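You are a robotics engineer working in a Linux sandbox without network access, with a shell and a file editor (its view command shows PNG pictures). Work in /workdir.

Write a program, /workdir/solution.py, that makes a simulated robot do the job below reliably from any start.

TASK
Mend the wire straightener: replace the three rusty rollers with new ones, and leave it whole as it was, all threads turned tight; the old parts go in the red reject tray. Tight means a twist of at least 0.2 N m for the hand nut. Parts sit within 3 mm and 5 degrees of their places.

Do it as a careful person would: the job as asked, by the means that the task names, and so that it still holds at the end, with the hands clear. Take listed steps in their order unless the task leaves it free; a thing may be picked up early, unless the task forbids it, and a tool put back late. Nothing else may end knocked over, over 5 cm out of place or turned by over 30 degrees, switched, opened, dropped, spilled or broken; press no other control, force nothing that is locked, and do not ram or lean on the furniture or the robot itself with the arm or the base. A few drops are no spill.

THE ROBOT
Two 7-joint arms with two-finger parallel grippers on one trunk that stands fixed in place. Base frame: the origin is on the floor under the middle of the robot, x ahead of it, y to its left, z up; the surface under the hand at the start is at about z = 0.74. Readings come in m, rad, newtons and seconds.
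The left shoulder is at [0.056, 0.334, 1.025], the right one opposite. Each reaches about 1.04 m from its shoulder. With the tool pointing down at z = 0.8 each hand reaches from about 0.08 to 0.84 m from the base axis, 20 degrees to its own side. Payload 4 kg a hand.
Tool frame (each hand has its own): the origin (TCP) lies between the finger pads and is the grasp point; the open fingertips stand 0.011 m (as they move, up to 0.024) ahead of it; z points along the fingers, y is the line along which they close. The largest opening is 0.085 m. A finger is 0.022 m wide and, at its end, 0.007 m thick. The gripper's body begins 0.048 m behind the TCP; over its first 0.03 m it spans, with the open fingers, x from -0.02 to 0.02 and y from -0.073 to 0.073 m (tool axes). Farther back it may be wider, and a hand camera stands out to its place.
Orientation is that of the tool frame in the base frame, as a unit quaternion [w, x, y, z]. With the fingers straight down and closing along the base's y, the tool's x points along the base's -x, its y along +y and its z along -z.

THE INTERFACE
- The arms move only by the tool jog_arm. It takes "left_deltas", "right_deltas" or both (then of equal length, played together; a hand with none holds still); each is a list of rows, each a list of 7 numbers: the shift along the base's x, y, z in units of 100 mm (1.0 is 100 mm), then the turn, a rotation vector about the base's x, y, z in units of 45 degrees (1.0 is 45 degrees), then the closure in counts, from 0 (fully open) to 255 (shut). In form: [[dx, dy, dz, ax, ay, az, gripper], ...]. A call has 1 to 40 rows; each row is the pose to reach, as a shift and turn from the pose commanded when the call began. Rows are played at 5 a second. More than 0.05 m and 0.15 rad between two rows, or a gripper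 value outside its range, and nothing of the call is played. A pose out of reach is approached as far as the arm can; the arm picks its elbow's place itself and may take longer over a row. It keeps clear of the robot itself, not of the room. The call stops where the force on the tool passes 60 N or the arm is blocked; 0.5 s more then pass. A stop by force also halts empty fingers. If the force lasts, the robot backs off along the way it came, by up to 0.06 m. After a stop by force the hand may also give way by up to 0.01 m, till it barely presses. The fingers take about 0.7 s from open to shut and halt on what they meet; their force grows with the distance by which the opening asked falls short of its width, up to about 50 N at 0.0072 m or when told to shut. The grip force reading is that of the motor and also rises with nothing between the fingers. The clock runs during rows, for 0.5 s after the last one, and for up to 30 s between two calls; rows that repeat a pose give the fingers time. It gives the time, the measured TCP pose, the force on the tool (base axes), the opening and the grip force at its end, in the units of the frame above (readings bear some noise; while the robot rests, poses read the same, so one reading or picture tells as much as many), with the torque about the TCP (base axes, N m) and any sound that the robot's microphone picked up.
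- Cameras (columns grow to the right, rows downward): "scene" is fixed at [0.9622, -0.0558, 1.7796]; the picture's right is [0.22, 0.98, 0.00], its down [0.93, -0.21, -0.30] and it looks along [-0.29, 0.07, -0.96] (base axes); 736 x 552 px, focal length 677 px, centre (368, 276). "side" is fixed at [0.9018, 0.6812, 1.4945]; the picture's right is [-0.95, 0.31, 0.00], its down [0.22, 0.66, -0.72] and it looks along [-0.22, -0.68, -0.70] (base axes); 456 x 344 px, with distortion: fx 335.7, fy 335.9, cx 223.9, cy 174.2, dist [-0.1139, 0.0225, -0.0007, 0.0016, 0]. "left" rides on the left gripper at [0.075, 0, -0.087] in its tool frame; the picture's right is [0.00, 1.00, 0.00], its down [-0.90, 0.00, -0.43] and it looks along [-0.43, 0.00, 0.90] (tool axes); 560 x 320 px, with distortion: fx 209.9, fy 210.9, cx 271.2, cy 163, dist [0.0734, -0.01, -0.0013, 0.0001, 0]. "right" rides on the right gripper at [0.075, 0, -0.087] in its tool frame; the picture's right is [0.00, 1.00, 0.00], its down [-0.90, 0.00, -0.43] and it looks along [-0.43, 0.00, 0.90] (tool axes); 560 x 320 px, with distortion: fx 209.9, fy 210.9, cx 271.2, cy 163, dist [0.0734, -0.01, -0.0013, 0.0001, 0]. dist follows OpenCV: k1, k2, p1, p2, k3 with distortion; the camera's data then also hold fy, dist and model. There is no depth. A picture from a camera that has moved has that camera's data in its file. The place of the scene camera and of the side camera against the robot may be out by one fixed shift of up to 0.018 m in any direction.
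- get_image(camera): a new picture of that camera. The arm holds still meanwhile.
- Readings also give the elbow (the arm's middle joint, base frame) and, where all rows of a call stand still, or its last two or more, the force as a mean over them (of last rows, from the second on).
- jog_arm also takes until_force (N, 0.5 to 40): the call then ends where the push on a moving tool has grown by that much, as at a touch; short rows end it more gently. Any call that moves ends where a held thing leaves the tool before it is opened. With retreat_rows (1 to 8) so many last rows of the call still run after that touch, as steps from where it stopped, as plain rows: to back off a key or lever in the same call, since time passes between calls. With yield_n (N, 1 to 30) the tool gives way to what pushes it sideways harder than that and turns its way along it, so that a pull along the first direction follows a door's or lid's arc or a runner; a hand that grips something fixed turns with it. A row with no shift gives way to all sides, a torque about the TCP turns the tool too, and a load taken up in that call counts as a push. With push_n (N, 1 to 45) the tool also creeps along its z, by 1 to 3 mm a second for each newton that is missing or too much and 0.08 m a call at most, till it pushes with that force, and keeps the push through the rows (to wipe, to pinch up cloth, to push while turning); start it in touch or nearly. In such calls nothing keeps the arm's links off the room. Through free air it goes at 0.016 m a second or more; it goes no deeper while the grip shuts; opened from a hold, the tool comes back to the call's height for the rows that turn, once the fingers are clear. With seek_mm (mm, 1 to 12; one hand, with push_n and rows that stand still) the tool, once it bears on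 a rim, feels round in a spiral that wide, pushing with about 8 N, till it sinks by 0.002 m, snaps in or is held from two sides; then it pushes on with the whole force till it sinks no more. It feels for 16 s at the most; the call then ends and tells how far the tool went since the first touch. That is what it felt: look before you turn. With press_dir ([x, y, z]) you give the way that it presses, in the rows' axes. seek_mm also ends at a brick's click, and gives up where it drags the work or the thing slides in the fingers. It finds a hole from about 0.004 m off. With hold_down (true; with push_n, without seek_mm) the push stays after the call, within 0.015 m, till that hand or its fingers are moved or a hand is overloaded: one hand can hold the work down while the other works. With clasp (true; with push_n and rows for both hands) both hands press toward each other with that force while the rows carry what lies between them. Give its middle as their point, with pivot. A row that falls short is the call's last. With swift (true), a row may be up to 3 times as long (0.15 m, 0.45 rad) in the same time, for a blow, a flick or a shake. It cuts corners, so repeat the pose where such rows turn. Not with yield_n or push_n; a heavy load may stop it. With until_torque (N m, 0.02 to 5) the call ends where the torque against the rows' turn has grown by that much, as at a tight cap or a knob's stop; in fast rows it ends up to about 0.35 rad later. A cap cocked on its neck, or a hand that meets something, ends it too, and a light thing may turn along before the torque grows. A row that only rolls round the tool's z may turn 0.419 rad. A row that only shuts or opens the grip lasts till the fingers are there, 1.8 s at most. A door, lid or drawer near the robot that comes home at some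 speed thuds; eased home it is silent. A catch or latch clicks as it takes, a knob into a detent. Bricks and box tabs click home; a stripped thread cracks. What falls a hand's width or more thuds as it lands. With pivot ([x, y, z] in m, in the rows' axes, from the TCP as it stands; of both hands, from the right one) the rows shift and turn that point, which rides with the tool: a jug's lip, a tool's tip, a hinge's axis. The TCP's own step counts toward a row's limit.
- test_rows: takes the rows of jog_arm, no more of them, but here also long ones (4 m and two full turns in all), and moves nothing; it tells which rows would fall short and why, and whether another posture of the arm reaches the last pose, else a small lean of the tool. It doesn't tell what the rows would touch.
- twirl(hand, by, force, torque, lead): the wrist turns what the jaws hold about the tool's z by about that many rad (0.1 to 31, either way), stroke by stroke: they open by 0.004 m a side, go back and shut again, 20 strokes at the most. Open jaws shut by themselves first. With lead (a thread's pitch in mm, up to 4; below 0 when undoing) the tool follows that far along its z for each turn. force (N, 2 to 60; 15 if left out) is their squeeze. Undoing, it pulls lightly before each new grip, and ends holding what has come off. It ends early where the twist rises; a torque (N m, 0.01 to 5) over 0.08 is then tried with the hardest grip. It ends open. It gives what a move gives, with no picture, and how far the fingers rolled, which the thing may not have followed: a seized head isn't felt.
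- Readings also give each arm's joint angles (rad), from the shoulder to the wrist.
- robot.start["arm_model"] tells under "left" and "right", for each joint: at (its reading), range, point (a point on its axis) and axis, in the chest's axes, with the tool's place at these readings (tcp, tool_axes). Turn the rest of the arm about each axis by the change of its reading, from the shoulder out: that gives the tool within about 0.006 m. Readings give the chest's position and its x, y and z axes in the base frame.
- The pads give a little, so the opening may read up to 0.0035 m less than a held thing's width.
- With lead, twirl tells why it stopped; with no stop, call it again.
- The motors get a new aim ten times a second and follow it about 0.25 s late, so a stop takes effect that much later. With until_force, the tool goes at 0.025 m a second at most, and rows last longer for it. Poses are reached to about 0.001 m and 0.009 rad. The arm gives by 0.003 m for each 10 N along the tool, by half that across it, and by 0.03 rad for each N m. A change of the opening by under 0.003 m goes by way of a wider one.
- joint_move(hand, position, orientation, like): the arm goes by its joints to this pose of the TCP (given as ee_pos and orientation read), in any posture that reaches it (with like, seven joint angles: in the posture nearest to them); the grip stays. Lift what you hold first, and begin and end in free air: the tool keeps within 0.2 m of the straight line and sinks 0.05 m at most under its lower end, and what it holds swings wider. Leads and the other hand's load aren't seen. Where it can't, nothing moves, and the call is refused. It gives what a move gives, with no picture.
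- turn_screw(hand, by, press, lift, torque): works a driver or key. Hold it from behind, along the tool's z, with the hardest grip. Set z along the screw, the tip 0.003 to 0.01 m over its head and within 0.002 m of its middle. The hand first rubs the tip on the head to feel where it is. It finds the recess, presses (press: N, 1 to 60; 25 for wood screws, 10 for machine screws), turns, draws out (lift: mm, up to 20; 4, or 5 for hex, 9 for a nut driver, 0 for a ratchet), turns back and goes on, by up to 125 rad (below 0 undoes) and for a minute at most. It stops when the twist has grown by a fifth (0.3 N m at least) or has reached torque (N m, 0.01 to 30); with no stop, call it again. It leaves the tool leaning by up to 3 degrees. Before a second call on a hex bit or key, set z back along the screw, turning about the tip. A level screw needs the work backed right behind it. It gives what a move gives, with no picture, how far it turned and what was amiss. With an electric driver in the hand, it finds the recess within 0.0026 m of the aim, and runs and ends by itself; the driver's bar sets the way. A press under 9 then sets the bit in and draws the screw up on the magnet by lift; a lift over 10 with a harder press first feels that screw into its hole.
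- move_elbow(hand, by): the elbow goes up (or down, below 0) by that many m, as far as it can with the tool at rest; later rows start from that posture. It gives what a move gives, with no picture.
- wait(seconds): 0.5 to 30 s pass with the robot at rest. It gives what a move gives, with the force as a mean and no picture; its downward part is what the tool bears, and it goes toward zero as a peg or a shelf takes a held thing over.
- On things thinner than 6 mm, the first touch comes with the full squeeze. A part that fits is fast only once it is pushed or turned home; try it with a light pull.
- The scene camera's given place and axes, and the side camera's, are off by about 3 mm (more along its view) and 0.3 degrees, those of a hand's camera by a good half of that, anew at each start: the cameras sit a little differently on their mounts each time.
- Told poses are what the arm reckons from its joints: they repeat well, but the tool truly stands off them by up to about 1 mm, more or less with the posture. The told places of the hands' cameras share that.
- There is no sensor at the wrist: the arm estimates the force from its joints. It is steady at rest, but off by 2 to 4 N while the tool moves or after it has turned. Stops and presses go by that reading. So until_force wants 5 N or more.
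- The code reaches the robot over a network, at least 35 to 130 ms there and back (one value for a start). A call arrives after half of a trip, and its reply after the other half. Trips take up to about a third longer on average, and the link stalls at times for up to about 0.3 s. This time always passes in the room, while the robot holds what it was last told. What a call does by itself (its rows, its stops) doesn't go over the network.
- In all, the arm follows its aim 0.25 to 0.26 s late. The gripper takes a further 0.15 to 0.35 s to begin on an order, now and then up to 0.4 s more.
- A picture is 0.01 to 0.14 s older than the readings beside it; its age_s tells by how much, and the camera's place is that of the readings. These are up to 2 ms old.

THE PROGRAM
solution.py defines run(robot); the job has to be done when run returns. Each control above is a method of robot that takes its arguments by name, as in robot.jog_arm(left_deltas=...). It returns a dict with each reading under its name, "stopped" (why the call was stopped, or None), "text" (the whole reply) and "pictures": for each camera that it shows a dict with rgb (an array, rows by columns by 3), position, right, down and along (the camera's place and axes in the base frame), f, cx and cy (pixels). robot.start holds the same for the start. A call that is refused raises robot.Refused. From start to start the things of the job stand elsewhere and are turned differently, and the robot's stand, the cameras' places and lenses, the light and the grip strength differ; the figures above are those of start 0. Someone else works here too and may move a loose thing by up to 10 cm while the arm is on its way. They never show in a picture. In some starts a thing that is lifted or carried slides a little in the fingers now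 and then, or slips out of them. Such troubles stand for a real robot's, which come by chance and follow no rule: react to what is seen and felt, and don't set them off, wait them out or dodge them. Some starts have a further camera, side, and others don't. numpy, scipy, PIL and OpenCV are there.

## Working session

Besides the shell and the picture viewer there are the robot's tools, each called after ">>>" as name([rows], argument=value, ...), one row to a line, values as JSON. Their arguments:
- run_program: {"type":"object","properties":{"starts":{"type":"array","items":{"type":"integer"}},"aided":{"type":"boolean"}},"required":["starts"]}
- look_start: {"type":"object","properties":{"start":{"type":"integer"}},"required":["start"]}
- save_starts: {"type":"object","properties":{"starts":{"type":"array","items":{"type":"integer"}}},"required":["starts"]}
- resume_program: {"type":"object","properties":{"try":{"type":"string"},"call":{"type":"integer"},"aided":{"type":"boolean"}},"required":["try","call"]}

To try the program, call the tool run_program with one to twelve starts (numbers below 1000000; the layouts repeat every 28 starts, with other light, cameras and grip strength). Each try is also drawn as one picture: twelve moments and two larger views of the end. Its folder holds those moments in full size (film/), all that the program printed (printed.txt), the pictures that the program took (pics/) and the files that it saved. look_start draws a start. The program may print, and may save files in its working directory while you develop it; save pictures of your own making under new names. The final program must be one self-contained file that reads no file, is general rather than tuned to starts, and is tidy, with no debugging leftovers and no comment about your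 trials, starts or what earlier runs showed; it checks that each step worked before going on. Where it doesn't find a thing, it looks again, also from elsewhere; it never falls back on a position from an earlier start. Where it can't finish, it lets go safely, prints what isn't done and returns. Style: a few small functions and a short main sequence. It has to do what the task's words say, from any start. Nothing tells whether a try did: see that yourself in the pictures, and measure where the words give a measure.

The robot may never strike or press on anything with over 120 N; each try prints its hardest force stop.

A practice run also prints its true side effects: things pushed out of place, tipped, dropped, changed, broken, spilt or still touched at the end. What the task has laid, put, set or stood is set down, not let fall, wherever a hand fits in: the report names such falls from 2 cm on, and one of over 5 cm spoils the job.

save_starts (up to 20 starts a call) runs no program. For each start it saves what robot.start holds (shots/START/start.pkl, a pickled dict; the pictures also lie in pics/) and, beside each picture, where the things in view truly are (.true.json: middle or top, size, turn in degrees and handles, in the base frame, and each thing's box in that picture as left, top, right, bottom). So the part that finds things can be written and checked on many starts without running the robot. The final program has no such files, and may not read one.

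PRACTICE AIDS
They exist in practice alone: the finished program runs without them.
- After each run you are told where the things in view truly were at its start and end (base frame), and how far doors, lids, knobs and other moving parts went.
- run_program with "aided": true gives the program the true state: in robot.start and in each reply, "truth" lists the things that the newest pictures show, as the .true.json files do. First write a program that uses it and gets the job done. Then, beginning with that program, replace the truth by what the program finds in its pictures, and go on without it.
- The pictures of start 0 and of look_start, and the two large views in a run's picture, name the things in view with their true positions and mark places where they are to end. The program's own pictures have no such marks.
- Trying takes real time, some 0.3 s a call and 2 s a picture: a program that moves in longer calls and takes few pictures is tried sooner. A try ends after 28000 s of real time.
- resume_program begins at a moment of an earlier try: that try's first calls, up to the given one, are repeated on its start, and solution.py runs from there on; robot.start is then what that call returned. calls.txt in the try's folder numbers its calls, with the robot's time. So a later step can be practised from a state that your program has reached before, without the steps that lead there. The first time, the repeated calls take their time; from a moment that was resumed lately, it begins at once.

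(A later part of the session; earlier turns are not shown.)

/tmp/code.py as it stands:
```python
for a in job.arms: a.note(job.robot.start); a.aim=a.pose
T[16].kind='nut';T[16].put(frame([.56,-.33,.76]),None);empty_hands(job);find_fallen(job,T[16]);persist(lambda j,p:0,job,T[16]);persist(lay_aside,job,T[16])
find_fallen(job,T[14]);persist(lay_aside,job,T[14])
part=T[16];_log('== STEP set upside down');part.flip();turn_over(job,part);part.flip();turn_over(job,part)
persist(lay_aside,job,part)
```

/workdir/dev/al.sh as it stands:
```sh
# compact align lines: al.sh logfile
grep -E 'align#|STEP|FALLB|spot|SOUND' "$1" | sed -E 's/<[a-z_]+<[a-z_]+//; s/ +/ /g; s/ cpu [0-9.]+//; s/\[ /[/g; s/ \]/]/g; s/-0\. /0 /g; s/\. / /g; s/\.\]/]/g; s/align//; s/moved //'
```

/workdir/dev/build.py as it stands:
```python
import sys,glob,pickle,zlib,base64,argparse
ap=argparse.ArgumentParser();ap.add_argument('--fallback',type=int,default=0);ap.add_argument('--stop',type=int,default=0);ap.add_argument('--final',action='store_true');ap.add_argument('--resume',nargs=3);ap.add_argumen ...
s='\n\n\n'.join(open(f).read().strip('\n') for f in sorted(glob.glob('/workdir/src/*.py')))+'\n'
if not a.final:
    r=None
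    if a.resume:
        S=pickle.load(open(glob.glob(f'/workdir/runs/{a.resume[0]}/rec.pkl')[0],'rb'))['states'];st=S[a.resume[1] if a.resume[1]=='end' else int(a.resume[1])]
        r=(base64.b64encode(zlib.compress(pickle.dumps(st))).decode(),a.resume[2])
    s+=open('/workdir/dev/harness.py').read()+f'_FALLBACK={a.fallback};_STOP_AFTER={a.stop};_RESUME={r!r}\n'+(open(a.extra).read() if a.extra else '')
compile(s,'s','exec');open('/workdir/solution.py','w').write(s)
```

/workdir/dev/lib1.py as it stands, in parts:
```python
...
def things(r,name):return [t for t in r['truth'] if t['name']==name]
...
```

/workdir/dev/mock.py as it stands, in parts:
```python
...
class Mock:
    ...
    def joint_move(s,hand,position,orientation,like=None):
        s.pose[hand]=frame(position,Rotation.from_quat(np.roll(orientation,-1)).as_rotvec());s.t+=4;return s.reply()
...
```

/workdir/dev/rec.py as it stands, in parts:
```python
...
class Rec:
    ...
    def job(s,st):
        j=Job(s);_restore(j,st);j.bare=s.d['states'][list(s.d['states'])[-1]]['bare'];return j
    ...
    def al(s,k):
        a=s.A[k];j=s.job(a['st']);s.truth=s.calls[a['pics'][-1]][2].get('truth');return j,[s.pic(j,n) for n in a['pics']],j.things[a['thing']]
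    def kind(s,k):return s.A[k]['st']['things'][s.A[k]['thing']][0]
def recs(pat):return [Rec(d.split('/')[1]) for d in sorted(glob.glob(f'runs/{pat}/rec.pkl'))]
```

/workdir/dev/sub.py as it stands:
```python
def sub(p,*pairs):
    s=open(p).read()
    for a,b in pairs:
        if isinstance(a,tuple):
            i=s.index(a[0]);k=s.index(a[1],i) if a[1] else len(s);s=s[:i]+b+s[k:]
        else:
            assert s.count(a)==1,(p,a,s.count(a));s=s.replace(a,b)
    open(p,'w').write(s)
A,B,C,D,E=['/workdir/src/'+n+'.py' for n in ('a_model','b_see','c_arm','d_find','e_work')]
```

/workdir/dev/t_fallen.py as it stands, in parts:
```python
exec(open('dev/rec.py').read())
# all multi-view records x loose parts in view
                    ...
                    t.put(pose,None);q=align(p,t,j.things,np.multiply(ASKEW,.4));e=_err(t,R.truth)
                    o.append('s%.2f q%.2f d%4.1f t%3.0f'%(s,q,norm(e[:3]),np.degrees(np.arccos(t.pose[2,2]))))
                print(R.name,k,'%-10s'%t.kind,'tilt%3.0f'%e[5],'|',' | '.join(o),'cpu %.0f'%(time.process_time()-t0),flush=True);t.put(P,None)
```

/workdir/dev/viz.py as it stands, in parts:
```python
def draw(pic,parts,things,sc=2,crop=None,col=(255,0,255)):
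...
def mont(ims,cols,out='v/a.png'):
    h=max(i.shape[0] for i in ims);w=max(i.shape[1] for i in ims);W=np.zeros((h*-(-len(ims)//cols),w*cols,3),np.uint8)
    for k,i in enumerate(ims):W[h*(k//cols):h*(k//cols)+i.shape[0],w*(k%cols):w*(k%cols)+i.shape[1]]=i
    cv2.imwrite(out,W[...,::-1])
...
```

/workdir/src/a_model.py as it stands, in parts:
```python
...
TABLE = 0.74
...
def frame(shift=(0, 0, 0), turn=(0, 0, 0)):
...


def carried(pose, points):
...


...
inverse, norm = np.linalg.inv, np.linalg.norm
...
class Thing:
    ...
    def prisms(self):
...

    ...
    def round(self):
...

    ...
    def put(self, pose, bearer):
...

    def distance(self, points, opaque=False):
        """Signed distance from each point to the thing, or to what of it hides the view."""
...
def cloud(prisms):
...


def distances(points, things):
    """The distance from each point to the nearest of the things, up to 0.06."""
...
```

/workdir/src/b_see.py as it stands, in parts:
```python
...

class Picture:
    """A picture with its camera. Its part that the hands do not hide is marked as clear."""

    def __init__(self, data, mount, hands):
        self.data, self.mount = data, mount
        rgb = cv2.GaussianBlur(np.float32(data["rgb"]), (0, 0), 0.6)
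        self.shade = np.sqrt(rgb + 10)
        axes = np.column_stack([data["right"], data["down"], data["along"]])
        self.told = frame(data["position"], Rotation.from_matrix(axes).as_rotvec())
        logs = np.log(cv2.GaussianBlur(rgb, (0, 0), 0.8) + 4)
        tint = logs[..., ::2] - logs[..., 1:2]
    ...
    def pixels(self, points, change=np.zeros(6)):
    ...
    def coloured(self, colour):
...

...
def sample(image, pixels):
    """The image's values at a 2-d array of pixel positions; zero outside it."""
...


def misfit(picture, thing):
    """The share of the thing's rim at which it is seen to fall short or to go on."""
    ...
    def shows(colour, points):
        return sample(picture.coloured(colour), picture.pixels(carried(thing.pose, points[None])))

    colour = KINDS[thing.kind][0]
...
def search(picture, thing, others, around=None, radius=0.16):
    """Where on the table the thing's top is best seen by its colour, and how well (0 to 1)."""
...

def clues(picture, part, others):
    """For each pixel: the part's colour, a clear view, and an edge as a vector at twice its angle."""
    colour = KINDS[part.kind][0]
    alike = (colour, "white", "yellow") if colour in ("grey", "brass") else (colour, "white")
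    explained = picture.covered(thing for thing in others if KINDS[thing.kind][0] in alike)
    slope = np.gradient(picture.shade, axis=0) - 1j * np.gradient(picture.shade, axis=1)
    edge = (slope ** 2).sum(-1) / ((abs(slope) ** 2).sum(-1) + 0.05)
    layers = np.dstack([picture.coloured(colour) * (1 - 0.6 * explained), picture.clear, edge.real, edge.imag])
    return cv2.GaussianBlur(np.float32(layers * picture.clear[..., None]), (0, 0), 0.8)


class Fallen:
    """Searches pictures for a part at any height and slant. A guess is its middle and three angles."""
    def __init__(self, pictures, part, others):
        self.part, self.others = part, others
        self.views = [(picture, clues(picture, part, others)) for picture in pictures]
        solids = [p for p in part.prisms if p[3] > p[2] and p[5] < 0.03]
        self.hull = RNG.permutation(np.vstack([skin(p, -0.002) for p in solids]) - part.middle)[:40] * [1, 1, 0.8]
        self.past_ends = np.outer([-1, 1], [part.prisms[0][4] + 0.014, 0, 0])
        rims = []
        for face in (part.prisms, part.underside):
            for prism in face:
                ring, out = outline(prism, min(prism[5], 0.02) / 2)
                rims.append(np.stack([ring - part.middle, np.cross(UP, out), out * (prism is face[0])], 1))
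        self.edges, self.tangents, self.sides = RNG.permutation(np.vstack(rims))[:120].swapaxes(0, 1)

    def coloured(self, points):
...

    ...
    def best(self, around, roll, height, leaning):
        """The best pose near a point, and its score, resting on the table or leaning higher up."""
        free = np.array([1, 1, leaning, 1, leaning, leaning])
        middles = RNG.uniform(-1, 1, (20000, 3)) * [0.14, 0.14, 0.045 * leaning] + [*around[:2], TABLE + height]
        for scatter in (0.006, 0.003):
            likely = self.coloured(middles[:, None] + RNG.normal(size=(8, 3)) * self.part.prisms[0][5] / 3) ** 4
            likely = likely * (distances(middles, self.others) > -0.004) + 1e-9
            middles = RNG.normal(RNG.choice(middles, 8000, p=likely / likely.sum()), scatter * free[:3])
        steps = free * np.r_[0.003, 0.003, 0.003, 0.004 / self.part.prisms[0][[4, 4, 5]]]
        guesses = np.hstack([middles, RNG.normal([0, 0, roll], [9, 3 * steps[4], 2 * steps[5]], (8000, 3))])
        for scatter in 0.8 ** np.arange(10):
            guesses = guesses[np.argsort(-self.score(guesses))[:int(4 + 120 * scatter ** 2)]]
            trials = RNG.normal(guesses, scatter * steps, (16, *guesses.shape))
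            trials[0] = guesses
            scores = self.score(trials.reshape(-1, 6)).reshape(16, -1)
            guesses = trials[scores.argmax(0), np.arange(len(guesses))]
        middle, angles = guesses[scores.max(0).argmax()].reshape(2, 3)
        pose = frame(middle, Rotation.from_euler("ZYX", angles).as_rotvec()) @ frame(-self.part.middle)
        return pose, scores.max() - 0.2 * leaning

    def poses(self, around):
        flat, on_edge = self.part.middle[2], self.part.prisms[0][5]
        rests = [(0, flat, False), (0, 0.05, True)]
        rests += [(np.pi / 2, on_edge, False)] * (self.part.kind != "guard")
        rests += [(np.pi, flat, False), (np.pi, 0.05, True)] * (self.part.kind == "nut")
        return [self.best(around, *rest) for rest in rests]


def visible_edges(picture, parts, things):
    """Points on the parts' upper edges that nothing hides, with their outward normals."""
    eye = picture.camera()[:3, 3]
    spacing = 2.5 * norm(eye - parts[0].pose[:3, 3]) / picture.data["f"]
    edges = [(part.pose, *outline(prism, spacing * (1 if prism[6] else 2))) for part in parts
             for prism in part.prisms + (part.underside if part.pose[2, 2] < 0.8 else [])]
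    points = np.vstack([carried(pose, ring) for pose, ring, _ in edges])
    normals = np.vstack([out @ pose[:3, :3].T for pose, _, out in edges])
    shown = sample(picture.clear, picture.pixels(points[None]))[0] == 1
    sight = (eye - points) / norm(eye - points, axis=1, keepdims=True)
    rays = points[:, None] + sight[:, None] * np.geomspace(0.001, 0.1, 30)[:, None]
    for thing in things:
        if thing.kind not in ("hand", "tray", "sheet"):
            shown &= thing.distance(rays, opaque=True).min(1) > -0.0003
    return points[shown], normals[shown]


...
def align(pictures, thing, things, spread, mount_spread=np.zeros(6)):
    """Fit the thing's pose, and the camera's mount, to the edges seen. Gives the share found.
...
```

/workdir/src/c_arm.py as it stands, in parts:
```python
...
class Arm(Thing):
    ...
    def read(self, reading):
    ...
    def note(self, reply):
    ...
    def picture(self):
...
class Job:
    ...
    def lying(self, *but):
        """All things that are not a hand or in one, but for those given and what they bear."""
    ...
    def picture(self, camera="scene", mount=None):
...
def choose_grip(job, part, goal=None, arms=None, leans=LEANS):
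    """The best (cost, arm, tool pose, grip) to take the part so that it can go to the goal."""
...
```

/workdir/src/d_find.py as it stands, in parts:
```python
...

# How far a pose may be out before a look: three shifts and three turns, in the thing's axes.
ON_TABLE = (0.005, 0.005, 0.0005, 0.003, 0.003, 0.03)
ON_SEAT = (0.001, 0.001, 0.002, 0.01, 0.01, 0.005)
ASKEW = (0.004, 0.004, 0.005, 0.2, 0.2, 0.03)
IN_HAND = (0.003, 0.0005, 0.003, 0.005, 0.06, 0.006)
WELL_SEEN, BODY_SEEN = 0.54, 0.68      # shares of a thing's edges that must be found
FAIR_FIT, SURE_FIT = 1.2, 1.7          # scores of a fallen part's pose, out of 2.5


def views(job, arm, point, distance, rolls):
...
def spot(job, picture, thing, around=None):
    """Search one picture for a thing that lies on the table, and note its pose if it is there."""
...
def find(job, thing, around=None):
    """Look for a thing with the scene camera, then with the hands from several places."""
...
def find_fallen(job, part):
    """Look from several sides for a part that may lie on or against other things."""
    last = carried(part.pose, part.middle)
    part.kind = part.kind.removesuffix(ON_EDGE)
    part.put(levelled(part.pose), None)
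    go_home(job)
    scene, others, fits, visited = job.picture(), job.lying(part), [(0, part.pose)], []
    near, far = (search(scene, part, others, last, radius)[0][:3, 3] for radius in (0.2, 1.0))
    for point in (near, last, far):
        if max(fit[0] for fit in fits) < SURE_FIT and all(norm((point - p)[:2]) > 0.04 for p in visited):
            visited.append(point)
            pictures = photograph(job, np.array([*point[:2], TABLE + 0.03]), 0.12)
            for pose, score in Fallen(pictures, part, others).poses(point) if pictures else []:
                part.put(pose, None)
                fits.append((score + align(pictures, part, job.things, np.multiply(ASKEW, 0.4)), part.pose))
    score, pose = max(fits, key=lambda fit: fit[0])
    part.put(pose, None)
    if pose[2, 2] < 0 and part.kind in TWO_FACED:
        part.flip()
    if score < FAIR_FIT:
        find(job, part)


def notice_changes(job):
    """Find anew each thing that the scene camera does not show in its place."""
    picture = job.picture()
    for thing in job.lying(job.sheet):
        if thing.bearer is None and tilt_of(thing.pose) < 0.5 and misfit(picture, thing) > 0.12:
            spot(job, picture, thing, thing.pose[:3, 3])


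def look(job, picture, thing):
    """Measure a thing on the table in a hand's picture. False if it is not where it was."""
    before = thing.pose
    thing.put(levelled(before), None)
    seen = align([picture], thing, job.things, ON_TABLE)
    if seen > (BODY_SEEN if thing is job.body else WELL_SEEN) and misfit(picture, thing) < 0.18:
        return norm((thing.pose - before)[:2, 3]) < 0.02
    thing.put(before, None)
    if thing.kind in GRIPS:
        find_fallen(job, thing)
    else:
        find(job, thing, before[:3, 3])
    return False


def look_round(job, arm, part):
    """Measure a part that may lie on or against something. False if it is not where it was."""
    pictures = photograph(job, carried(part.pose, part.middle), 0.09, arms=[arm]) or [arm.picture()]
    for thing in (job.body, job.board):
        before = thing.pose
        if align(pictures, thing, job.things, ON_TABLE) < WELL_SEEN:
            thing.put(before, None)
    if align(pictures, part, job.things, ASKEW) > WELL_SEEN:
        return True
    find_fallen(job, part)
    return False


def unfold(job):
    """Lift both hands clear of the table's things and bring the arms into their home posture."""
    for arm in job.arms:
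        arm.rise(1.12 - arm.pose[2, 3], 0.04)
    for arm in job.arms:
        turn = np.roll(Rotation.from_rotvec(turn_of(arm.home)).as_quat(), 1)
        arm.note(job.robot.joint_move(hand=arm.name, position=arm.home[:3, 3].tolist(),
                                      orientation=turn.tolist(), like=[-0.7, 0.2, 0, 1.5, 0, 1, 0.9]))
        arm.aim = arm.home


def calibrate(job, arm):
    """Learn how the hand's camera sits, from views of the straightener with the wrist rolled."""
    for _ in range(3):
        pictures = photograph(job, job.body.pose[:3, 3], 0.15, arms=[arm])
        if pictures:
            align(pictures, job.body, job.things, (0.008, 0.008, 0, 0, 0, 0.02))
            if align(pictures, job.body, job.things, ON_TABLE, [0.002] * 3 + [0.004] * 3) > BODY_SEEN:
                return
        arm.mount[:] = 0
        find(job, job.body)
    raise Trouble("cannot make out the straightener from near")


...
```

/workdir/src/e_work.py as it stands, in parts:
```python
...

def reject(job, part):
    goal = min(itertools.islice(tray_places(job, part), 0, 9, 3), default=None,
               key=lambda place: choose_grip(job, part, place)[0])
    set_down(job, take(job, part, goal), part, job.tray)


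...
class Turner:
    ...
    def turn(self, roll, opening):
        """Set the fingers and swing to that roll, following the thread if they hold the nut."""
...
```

View /workdir/v/a.png

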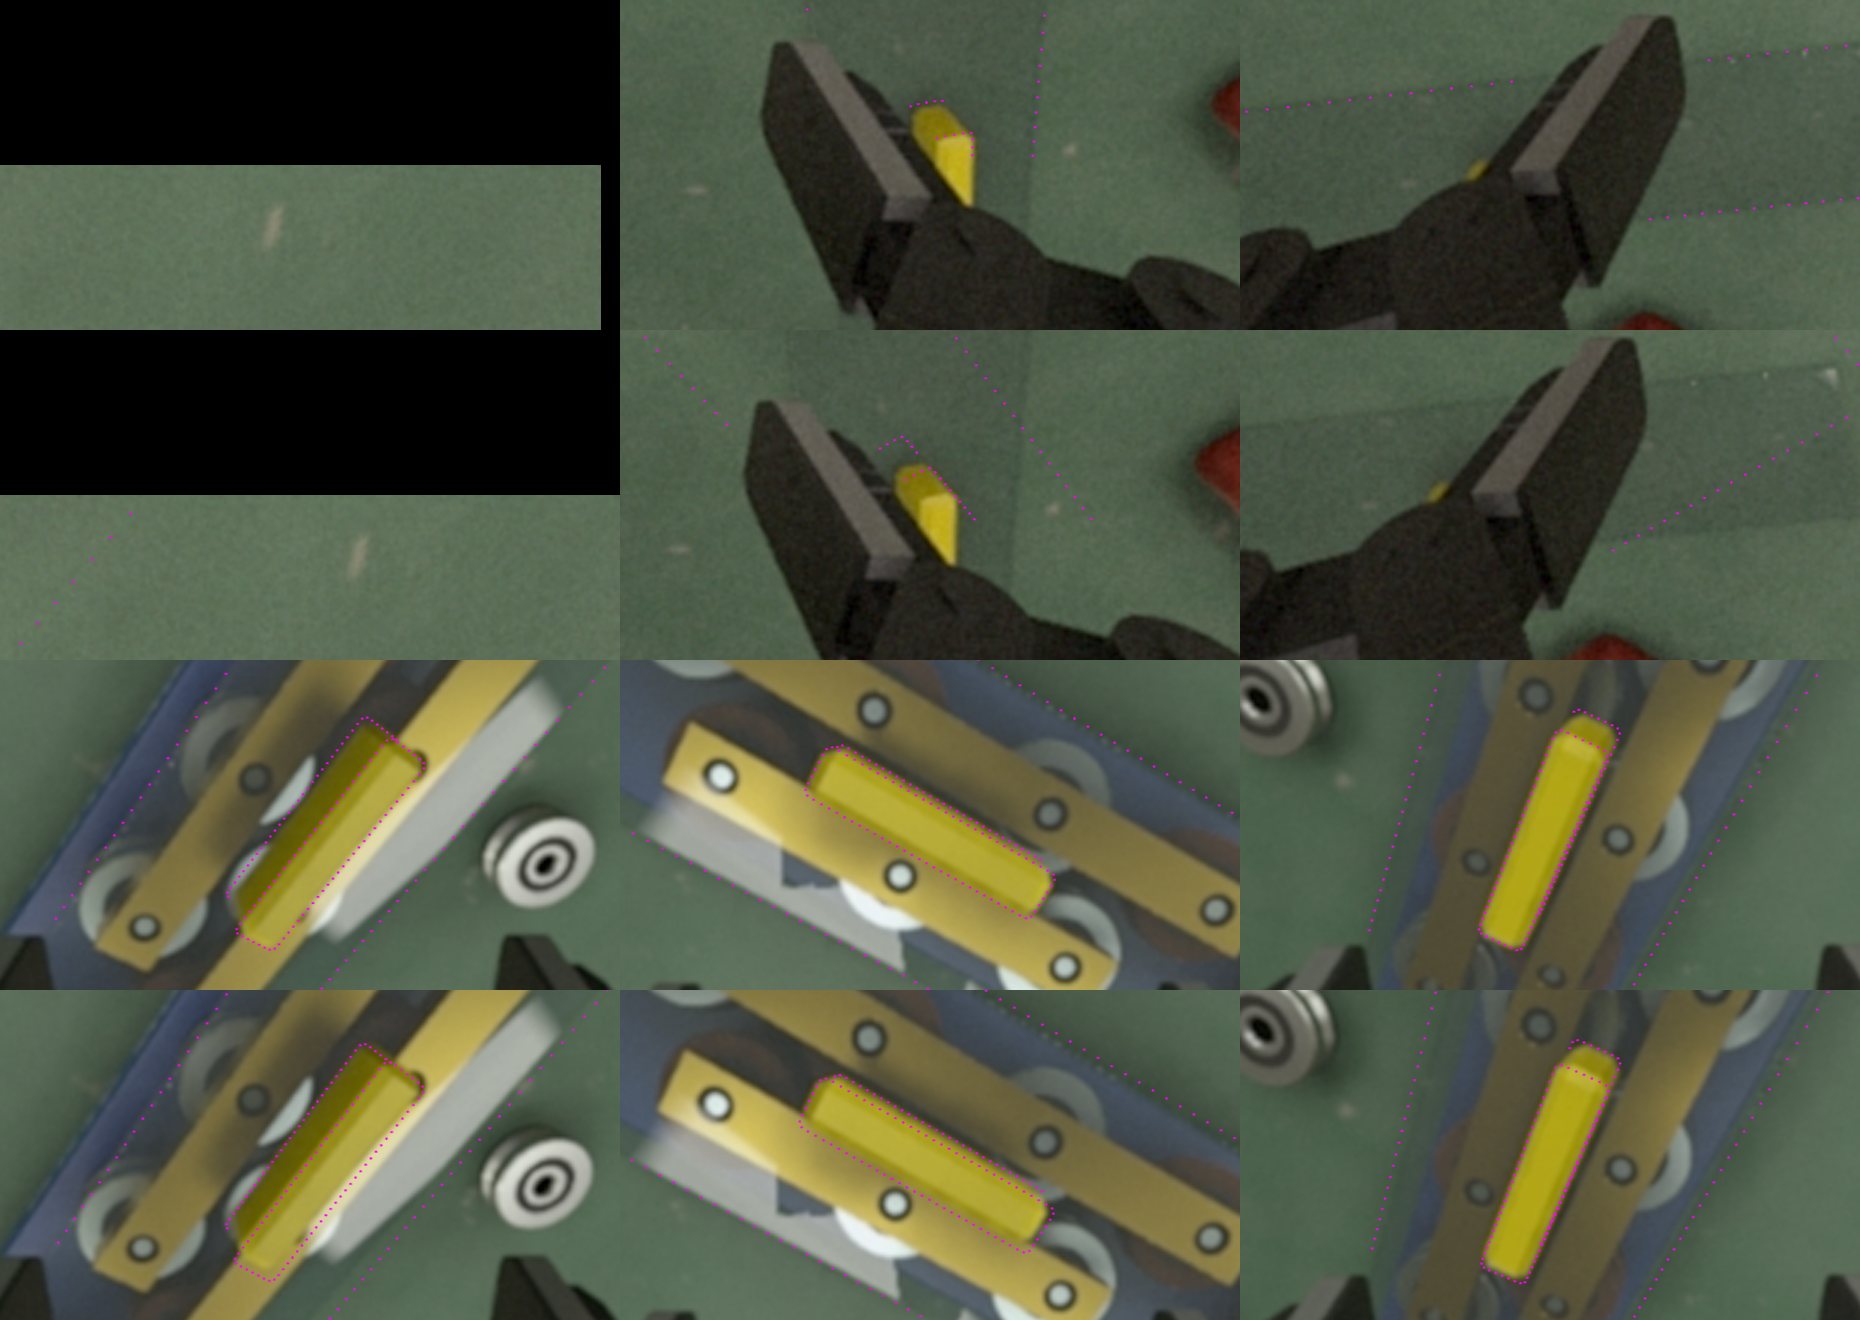

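```bash
cd /workdir && cat > /tmp/e.py <<'E'
exec(open('dev/sub.py').read())
sub(D,('''    """Look from several sides for a part that may lie on or against other things."""''','''    """Search from several sides for a part that may lie anyhow. True if it has hardly moved."""'''),
('''    if score < FAIR_FIT:
        find(job, part)
''','''    if score < FAIR_FIT:
        find(job, part)
    return norm(carried(part.pose, part.middle) - last) < 0.01
'''),
('''        find_fallen(job, thing)
    else:
        find(job, thing, before[:3, 3])
''','''        return find_fallen(job, thing)
    find(job, thing, before[:3, 3])
'''),
('''    if align(pictures, part, job.things, ASKEW) > WELL_SEEN:
        return True
    find_fallen(job, part)
    return False
''','''    return align(pictures, part, job.things, ASKEW) > WELL_SEEN or find_fallen(job, part)
'''))
E
python3 /tmp/e.py; python3 dev/build.py --resume 011_start14 end "$(cat /tmp/code.py)"
```

```text
(no output)
```

>>> resume_program(try="011_start14", call=457, aided=true)

```text
start 14: the program ran to its end; ended at 1332 s after 179 calls; force stops 0; side effects: none; picture: runs/012_start14/film.png
truly, at the start (base frame, m): straightener body middle [0.535, -0.028, 0.775], turned 97.0 degrees; grooved roller middle [0.527, -0.122, 0.773], turned 97.0 degrees; grooved roller middle [0.573, -0.408, 0.749], turned -67.0 degrees; grooved roller middle [0.708, -0.091, 0.749], turned -137.0 degrees; grooved roller middle [0.555, -0.025, 0.773], turned 97.0 degrees; grooved roller middle [0.511, 0.001, 0.773], turned 97.0 degrees; grooved roller middle [0.547, 0.036, 0.773], turned 97.0 degrees; grooved roller middle [0.885, -0.165, 0.758], turned -81.0 degrees; long keeper bar middle [0.515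, -0.03, 0.788], turned 97.0 degrees; short keeper bar middle [0.555, -0.025, 0.788], turned 97.0 degrees; roller guard middle [0.535, -0.028, 0.809], turned 97.0 degrees; hand nut middle [0.553, -0.171, 0.808], turned 97.0 degrees; hand nut middle [0.516, 0.116, 0.808], turned 97.0 degrees; rusty roller middle [0.563, -0.086, 0.773], turned 97.0 degrees; rusty roller middle [0.519, -0.061, 0.773], turned 97.0 degrees; rusty roller middle [0.503, 0.062, 0.773], turned 97.0 degrees
truly, at the end (base frame, m): straightener body middle [0.535, -0.028, 0.775], turned 97.0 degrees; grooved roller middle [0.527, -0.122, 0.773], turned 97.0 degrees; grooved roller middle [0.553, -0.431, 0.749], turned -41.0 degrees; grooved roller middle [0.708, -0.091, 0.749], turned -137.0 degrees; grooved roller middle [0.555, -0.025, 0.773], turned 97.0 degrees; grooved roller middle [0.511, 0.001, 0.773], turned 97.0 degrees; grooved roller middle [0.547, 0.036, 0.773], turned 97.0 degrees; grooved roller middle [0.885, -0.165, 0.758], turned -81.0 degrees; long keeper bar middle [0.471, -0.421, 0.746], turned 97.0 degrees; short keeper bar middle [0.709, -0.001, 0.746], turned 156.0 degrees; roller guard middle [0.439, 0.39, 0.754], turned 52.0 degrees; hand nut middle [0.559, -0.331, 0.748], turned 167.0 degrees; hand nut middle [0.662, 0.128, 0.748], turned 14.0 degrees; rusty roller middle [0.563, -0.086, 0.773], turned 97.0 degrees; rusty roller middle [0.519, -0.061, 0.773], turned 97.0 degrees; rusty roller middle [0.503, 0.062, 0.773], turned 97.0 degrees
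```

```bash
cd /workdir; bash dev/al.sh runs/012_start14/log.txt | sed 's/<<module>//g' | sed -E 's/(q0\.[0-9]+) \[.*\] err/\1/' | awk '!/find_fallen/ || /q0\.[789]/' | cut -c1-110; grep SOUND runs/012_start14/log.txt | cut -c1-200
```

```text
 #2 find_fallen nut q0.80 [-0.9 0.1 1.2 0 88.7 90]
 #9 find_fallen nut q0.70 [-108.4 554.1 2.5 0 56 0]
== STEP <lambda> nut 16 call 464
 #11 find_fallen<turn_over nut q0.89 [-1 0.4 0.5 0 45.3 45]
== STEP lay_aside nut 16 call 483
 #15 look_round body q0.74 [-2.7 1 0.4 0.8 0 0]
 #16 look_round board q0.85 None
 #17 look_round nut q0.89 [-1 0.6 0.1 0 45.4 45]
 spot roller False [552.1 -430.8 740.2] err [-0.9 0.3 0.2 0 0.6 0]
 #18 set_down nut q0.81 [-0.3 0.6 -0.4 0 0.2 1]
 #19 set_down nut q0.84 [-0.8 1.1 0.7 0 0.8 1]
 #20 let_go nut q0.79 [-0.5 1.3 0 0 0 0]
 #21 look nut q0.88 [-1.4 1 0 0 0 0]
 spot roller False [552.1 -430.8 740.2] err [-0.9 0.3 0.2 0 0.6 0]
 #22 set_down<lay_aside nut q0.92 [-1 0.6 0.7 0 0.4 0]
 #23 let_go nut q0.88 [-0.9 0.9 0 0 0 0]
 #25 find_fallen short bar q0.88 [0.7 0.1 -0.2 -0.2 14.6 165]
== STEP lay_aside short bar 14 call 532
 #27 look_round body q0.82 [0.1 0.5 0.1 0.5 0.2 0]
 #28 look_round board q0.00 None
 #29 look_round short bar q0.88 [0.7 -0.1 -0.1 -0.2 14.7 165]
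 #30 spot tray q0.50 None
 spot tray True [659.3 258.8 740.1] err None
 #31 set_down short bar q0.95 [0.7 0.7 -0.1 0.5 0.2 179]
 #32 let_go short bar q0.94 None
 #33 look short bar q0.94 None
 #34 spot tray q0.74 None
 spot tray True [630.2 259.8 740.1] err None
 #35 set_down<lay_aside short bar q0.96 [1.1 0.2 0.1 0.4 0.1 180]
 #36 let_go short bar q0.94 [0.6 0.7 0.1 0.4 0 180]
== STEP set upside down
 #39 find_fallen<turn_over nut q0.81 [-1 0.7 1.2 0 88.7 90]
 #47 find_fallen<turn_over nut q0.76 [-0.9 0.1 -3.3 0 0.4 180]
 #48 find_fallen<turn_over nut q0.75 [-0.6 0.2 -3.5 0 2.4 180]
 #50 find_fallen<turn_over nut q0.81 [-0.9 0.1 0.5 0 0.4 180]
 #51 find_fallen<turn_over nut q0.74 [-0.6 0.8 -3.1 0 6 180]
== STEP lay_aside nut 16 call 610
 spot nut False [562.2 -338.9 736.7] err [-0.9 0.1 -3.3 0 0.4 180]
 #52 look nut q0.62 [1.5 0.6 -0.3 0 0 180]
 spot roller False [552.1 -430.8 740.2] err [-0.9 0.3 0.2 0 0.6 0]
 #53 set_down<lay_aside nut q0.66 [2.2 0.8 -2.1 0 1.7 180]
 #54 let_go nut q0.63 [1.2 0.9 -0.3 0 0 180]
```

```bash
cd /workdir && cat > /tmp/t.py <<'E'
exec(open('dev/rec.py').read())
R=Rec('012_start14');j,p,t=R.al(47)
for pose,s in Fallen(p,t,j.lying(t)).poses(t.pose[:3,3]):
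    t.put(pose,None);q=align(p,t,j.things,np.multiply(ASKEW,.4));print('s%.2f q%.2f'%(s,q),t.pose[2,2],1000*(carried(t.pose,cloud(t.prisms))[:,2].min()-TABLE))
ims=[draw(x,[t][:0] or [t],j.things,6,(400,330),col=(60,60,60)) for x in p]
j,p,t=R.al(30);x=p[0];t.put(R.A[29]['st']['things'][3][1],None);print(misfit(x,t))
im=draw(x,[t],j.things,3,(400,330));t2=np.uint8(x.data['rgb']).copy();t2[x.coloured('table')]=(0,255,0);t2[~x.clear]//=2;x.data=dict(x.data,rgb=t2)
t.put(R.A[30]['pose'],None);print(misfit(x,t))
mont(ims+[im,draw(x,[t],j.things,3,(400,330))],3)
E
python3 /tmp/t.py; grep -h ' spot ' runs/009*/log.txt runs/008*/log.txt | grep -v align | awk '{print $2,$3,$4}' | sed 's/ \[.*//' | sort | uniq -c
```

```text
s1.12 q0.75 0.9999810064425276 -3.3985065086798993
s0.93 q0.75 0.999994094618051 -3.4743970811766944
s0.69 q0.51 -0.04184240042933165 -2.1706156968761547
s1.05 q0.81 -0.9999711045021763 0.330046657837757
s0.91 q0.73 0.992577396758137 -3.91209536482362
0.12095086
0.30376157
      8 board True
      1 body False
      9 body True
     23 nut False
      1 nut True
     11 roller False
     26 roller True
     16 sheet True
      1 short bar True
      8 tray True
```

View /workdir/v/a.png

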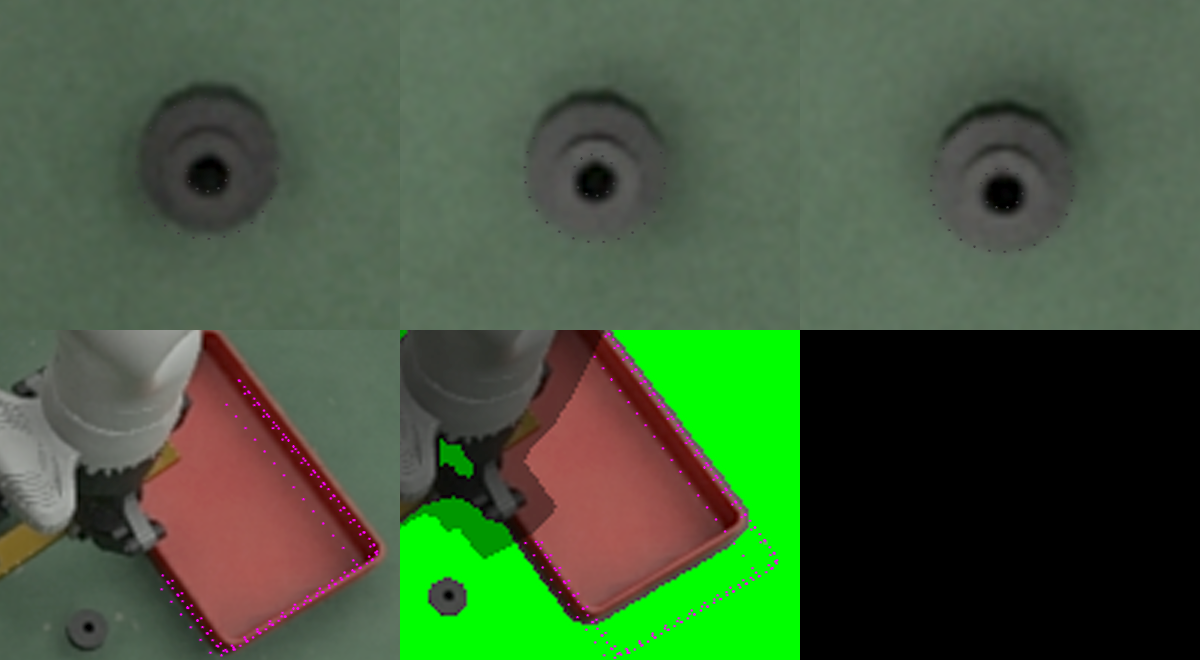

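```bash
cd /workdir && cat > /tmp/t.py <<'E'
exec(open('dev/rec.py').read())
for R in recs('00[89]*'):
    ks=[k for k in range(len(R.A)) if R.kind(k)=='tray']
    j,p,t=R.al(ks[0]);o=[]
    for _ in range(3):
        P,s=search(p[0],t,[j.body,j.sheet]);t.put(P,None);m=misfit(p[0],t);q=align(p,t,j.things,ON_TABLE);o+=[P[:2,3].round(4)*1000,'%.2f'%m,t.pose[:2,3].round(4)*1000,'%.2f q%.2f |'%(misfit(p[0],t),q)]
    print(R.name,*o);print('     hand',*[(R.A[k]['pose'][:2,3].round(4)*1000,round(float(R.A[k]['q']),2)) for k in ks[1:]])
E
python3 /tmp/t.py
```

```text
008_start1 [628.4 249.7] 0.00 [629.8 250.9] 0.00 q0.82 | [628.4 249.8] 0.00 [629.8 250.9] 0.00 q0.82 | [628.3 250. ] 0.00 [629.8 250.9] 0.00 q0.82 |
     hand (array([630.1, 251.3]), 0.59) (array([621.4, 253.2]), 0.4)Traceback (most recent call last):
  File "/tmp/t.py", line 4, in <module>
    j,p,t=R.al(ks[0]);o=[]
               ~~^^^
IndexError: list index out of range
```

```bash
cd /workdir && sed -i 's/^    j,p,t=R.al(ks\[0\]);o=\[\]/    if not ks:continue\n&/' /tmp/t.py && python3 /tmp/t.py | sed 's/array//g'; grep -h -A0 'tray' runs/009*/log.txt | cut -c1-150
```

```text
008_start1 [628.4 249.7] 0.00 [629.8 250.9] 0.00 q0.82 | [628.4 249.8] 0.00 [629.8 250.9] 0.00 q0.82 | [628.3 250. ] 0.00 [629.8 250.9] 0.00 q0.82 |
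     hand (([630.1, 251.3]), 0.59) (([621.4, 253.2]), 0.4)
008_start8 [732.9 198.9] 0.00 [728.9 199.7] 0.00 q0.80 | [733.3 200. ] 0.00 [728.8 199.7] 0.00 q0.81 | [733.  199.6] 0.00 [728.9 199.7] 0.00 q0.80 |
     hand (([723.6, 200.5]), 0.59) (([724. , 199.5]), 0.53)
009_start1 [631.1 247.7] 0.00 [627.6 250.9] 0.00 q0.81 | [630.7 247. ] 0.00 [627.5 250.9] 0.00 q0.81 | [630.5 244.2] 0.00 [627.6 250.9] 0.00 q0.81 |
     hand
009_start14 [629.2 247.9] 0.00 [626.  250.7] 0.00 q0.74 | [631.5 245.8] 0.00 [631.2 250.4] 0.00 q0.73 | [629.9 247.3] 0.00 [626.3 250.7] 0.00 q0.73 |
     hand
009_start27 [ 667.3 -199. ] 0.00 [ 672.3 -202.1] 0.00 q0.77 | [ 668.3 -200.2] 0.00 [ 672.2 -202.1] 0.00 q0.80 | [ 663.4 -196.9] 0.00 [ 672.2 -202.1] 0.00 q0.77 |
     hand (([ 670.2, -200.9]), 0.78) (([ 670.2, -201.1]), 0.81) (([ 671.4, -200.9]), 0.67)
009_start9 [628.9 197. ] 0.00 [628.8 200.3] 0.00 q0.81 | [634.5 196.9] 0.00 [628.9 200.3] 0.00 q0.81 | [631.  197.1] 0.00 [628.9 200.3] 0.00 q0.81 |
     hand (([630. , 199.8]), 0.78) (([630.2, 200.8]), 0.77) (([630.3, 199.4]), 0.78)
    align#11 spot<spot<survey tray q0.81 moved [-1.2  3.6 -0.6] [ 0.1 -0.4  1.9] err None cpu 0.1
    spot tray True [627.4 250.9 739.4] err None
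--
    align#11 spot<spot<survey tray q0.72 moved [-3.8  6.5 -0.1] [ 0.2 -0.2  0.3] err None cpu 0.1
    spot tray True [626.  250.7 739.9] err None
--
    align#11 spot<spot<survey tray q0.86 moved [ 3.9 -4.2  0.5] [-0.  -0.2  0.7] err None cpu 0.1
    spot tray True [ 670.6 -201.8  740.5] err None
--
    align#35 look<set_down<reject tray q0.78 moved [-0.4  0.9  0.2] [ 0.1  0.1 -0.1] err None cpu 0.2
--
    align#39 look<set_down<reject tray q0.81 moved [ 0.  -0.2  0.4] [0.1 0.  0.1] err None cpu 0.2
--
    align#43 look<set_down<reject tray q0.67 moved [1.1 0.2 0.9] [ 0.1  0.3 -0.1] err None cpu 0.3
--
    align#11 spot<spot<survey tray q0.81 moved [-4.9  3.4 -0.6] [-0.  -0.3  0.7] err None cpu 0.1
    spot tray True [628.8 200.4 739.4] err None
--
    align#35 look<set_down<reject tray q0.78 moved [ 1.2 -0.6 -0.3] [-0.2  0.   0.4] err None cpu 0.2
--
    align#39 look<set_down<reject tray q0.77 moved [ 0.2  1.  -0.4] [ 0.1 -0.1 -0.3] err None cpu 0.3
--
    align#43 look<set_down<reject tray q0.78 moved [ 0.1 -1.4  0.2] [-0.   0.2  0.3] err None cpu 0.3
```

```bash
cd /workdir && cat > /tmp/e.py <<'E'
exec(open('dev/sub.py').read())
sub(B,('''        return sample(picture.coloured(colour), picture.pixels(carried(thing.pose, points[None])))
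''','''        pixels = picture.pixels(carried(thing.pose, points[None]))
        return sample(picture.coloured(colour) & picture.clear, pixels)
'''),
('''        self.part, self.others = part, others
''','''        self.pictures, self.part, self.others = pictures, part, others
'''),
('''        pose = frame(middle, Rotation.from_euler("ZYX", angles).as_rotvec()) @ frame(-self.part.middle)
        return pose, scores.max() - 0.2 * leaning
''','''        self.part.put(frame(middle, Rotation.from_euler("ZYX", angles).as_rotvec()) @ frame(-self.part.middle), None)
        return scores.max() - 0.2 * leaning + self.refine(), self.part.pose

    def refine(self):
        """Fit the part's pose to the edges. Gives the share found, less what it sinks into things."""
        seen = align(self.pictures, self.part, self.others + [self.part], np.multiply(ASKEW, 0.4))
        points = carried(self.part.pose, cloud(self.part.prisms))
        depth = -min(np.percentile(distances(points, self.others), 5), points[:, 2].min() - TABLE)
        return seen - np.clip(100 * (depth - 0.0012), 0, 0.3)
'''),
('''        """The best pose near a point, and its score, resting on the table or leaning higher up."""''','''        """The best (score, pose) near a point, resting on the table or leaning higher up."""'''),
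('def poses(self, around)','def fits(self, around)'),
('''

class Picture:''','''
# How far a pose may be out before a look: three shifts and three turns, in the thing's axes.
ON_TABLE = (0.005, 0.005, 0.0005, 0.003, 0.003, 0.03)
ON_SEAT = (0.001, 0.001, 0.002, 0.01, 0.01, 0.005)
ASKEW = (0.004, 0.004, 0.005, 0.2, 0.2, 0.03)
IN_HAND = (0.003, 0.0005, 0.003, 0.005, 0.06, 0.006)


class Picture:'''))
s=open(B).read();i=s.index('def clues(');k=s.index('def visible_edges');open(B,'w').write(s[:i]+s[k:].rstrip('\n')+'\n\n\n'+s[i:k])
sub(D,(("# How far a pose may","WELL_SEEN, BODY"),''),
(('            for pose, score in Fallen(','    score, pose = max(fits'),'''            fits += Fallen(pictures, part, others).fits(point) if pictures else []
'''),
('''            spot(job, picture, thing, thing.pose[:3, 3])
''','''            before, worst = thing.pose, misfit(picture, thing)
            if spot(job, picture, thing, before[:3, 3]) and misfit(picture, thing) > worst / 2:
                thing.put(before, None)
'''),
(('        arm.note(job.robot.joint_move','def calibrate'),'''        with contextlib.suppress(job.robot.Refused):
            arm.note(job.robot.joint_move(hand=arm.name, position=arm.home[:3, 3].tolist(),
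                                          orientation=turn.tolist(), like=[-0.7, 0.2, 0, 1.5, 0, 1, 0.9]))
            arm.aim = arm.home


'''))
sub(E,('''def reject(job, part):
''','''def reject(job, part):
    if job.tray.distance(carried(part.pose, part.middle)) < 0.023 and choose_grip(job, part)[1] is None:
        if all(abs(carried(inverse(job.tray.pose), part.pose[:3, 3])[:2]) < job.tray.prisms[1][4:6]):
            return
''') if 0 else ('def reject(job, part):','def reject(job, part):'))
E
python3 /tmp/e.py; sed -i 's/for pose,s in Fallen(p,t,j.lying(t)).poses(\(.*\)):$/for s,pose in Fallen(p,t,j.lying(t)).fits(\1):/; s/q=align(p,t,j.things,np.multiply(ASKEW,.4));//; s/s%.2f q%.2f/s%.2f/; s/(s,q,/(s,/' dev/t_fallen.py
export OMP_NUM_THREADS=1; NP=2 P=0 python3 dev/t_fallen.py '012*' '010*' > /tmp/f0 2>&1 & NP=2 P=1 python3 dev/t_fallen.py '012*' '010*' > /tmp/f1 2>&1; wait; cat /tmp/f0 /tmp/f1 | sort -k3,5 | sed 's/_start/_/; s/  */ /g'; python3 dev/build.py
```

```text
012_14 0 long bar tilt 0 | s2.02 d 0.4 t 0 | s0.91 d20.6 t 3 | s1.22 d 7.6 t100 cpu 4
012_14 10 long bar tilt 0 | s2.07 d 0.8 t 0 | s1.86 d 0.9 t 0 | s1.35 d 7.6 t100 cpu 3
012_14 15 long bar tilt 0 | s1.96 d 0.7 t 0 | s1.74 d 0.7 t 0 | s1.19 d 8.8 t101 cpu 3
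012_14 37 long bar tilt 0 | s2.07 d 0.9 t 0 | s1.87 d 1.0 t 0 | s1.27 d 6.8 t101 cpu 3
012_14 47 long bar tilt 0 | s2.06 d 0.7 t 0 | s1.76 d 0.8 t 1 | s1.34 d 7.4 t 80 cpu 3
010_14 0 nut tilt 0 | s1.91 d 1.1 t 1 | s1.72 d 1.0 t 2 | s1.15 d 6.7 t 93 | s1.41 d 5.1 t179 | s1.24 d 5.7 t179 cpu 5
010_14 3 nut tilt 0 | s1.97 d 0.6 t 1 | s1.77 d 0.6 t 1 | s1.19 d 5.4 t 85 | s1.42 d 4.3 t178 | s1.77 d 0.6 t 2 cpu 5
012_14 24 nut tilt 0 | s1.93 d 1.3 t 0 | s1.72 d 1.1 t 1 | s1.13 d 7.9 t 91 | s1.41 d 4.9 t179 | s1.20 d 4.6 t175 cpu 5
012_14 27 nut tilt 0 | s1.93 d 1.2 t 1 | s1.72 d 1.1 t 1 | s1.16 d 5.5 t 90 | s1.39 d 5.0 t178 | s1.19 d 5.1 t180 cpu 5
012_14 10 nut tilt 45 | s1.41 d 4.7 t 2 | s1.78 d 1.3 t 45 | s1.16 d10.7 t 89 | s1.26 d 1.7 t177 | s1.20 d103.8 t163 cpu 5
012_14 15 nut tilt 45 | s1.42 d 5.2 t 1 | s1.74 d 1.2 t 45 | s1.17 d 2.5 t 91 | s1.20 d 2.5 t173 | s1.64 d 1.2 t 45 cpu 5
012_14 0 nut tilt 90 | s1.26 d 5.8 t 1 | s1.31 d117.2 t 60 | s1.61 d 1.5 t 91 | s1.10 d 3.5 t172 | s1.18 d123.9 t144 cpu 5
012_14 37 nut tilt 90 | s1.25 d 5.7 t 1 | s1.37 d101.4 t171 | s1.61 d 1.7 t 91 | s1.08 d 3.0 t178 | s1.38 d101.4 t171 cpu 4
012_14 47 nut tilt180 | s1.66 d 3.5 t 0 | s1.41 d 3.5 t 4 | s0.97 d 4.4 t 91 | s1.86 d 1.0 t180 | s1.65 d 1.1 t180 cpu 4
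012_14 0 roller tilt 0 | s1.98 d 0.5 t 1 | s1.79 d 0.7 t 1 | s1.30 d12.9 t 90 cpu 3
012_14 10 roller tilt 0 | s2.08 d 0.7 t 1 | s1.88 d 0.8 t 1 | s1.18 d18.4 t 92 cpu 3
012_14 15 roller tilt 0 | s1.97 d 1.0 t 2 | s1.79 d 0.9 t 1 | s1.15 d18.5 t 88 cpu 3
012_14 37 roller tilt 0 | s2.09 d 0.7 t 0 | s1.89 d 0.7 t 0 | s1.19 d17.0 t 89 cpu 3
012_14 47 roller tilt 0 | s2.11 d 0.8 t 0 | s1.90 d 0.9 t 0 | s1.22 d17.8 t 91 cpu 3
010_14 0 short bar tilt 90 | s0.76 d 7.7 t 8 | s1.60 d 3.0 t 89 | s1.82 d 2.0 t 93 cpu 4
010_14 3 short bar tilt 90 | s0.90 d 9.6 t 2 | s1.62 d 8.0 t 89 | s1.87 d 4.3 t 90 cpu 4
010_14 6 short bar tilt 0 | s2.27 d 1.0 t 0 | s2.06 d 0.9 t 1 | s1.06 d 2.9 t 98 cpu 3
012_14 24 short bar tilt165 | s0.61 d19.6 t 4 | s1.78 d 0.7 t 15 | s0.86 d16.6 t 94 cpu 4
012_14 27 short bar tilt165 | s0.94 d17.1 t 4 | s1.77 d 0.7 t 15 | s0.94 d14.4 t 90 cpu 4
```

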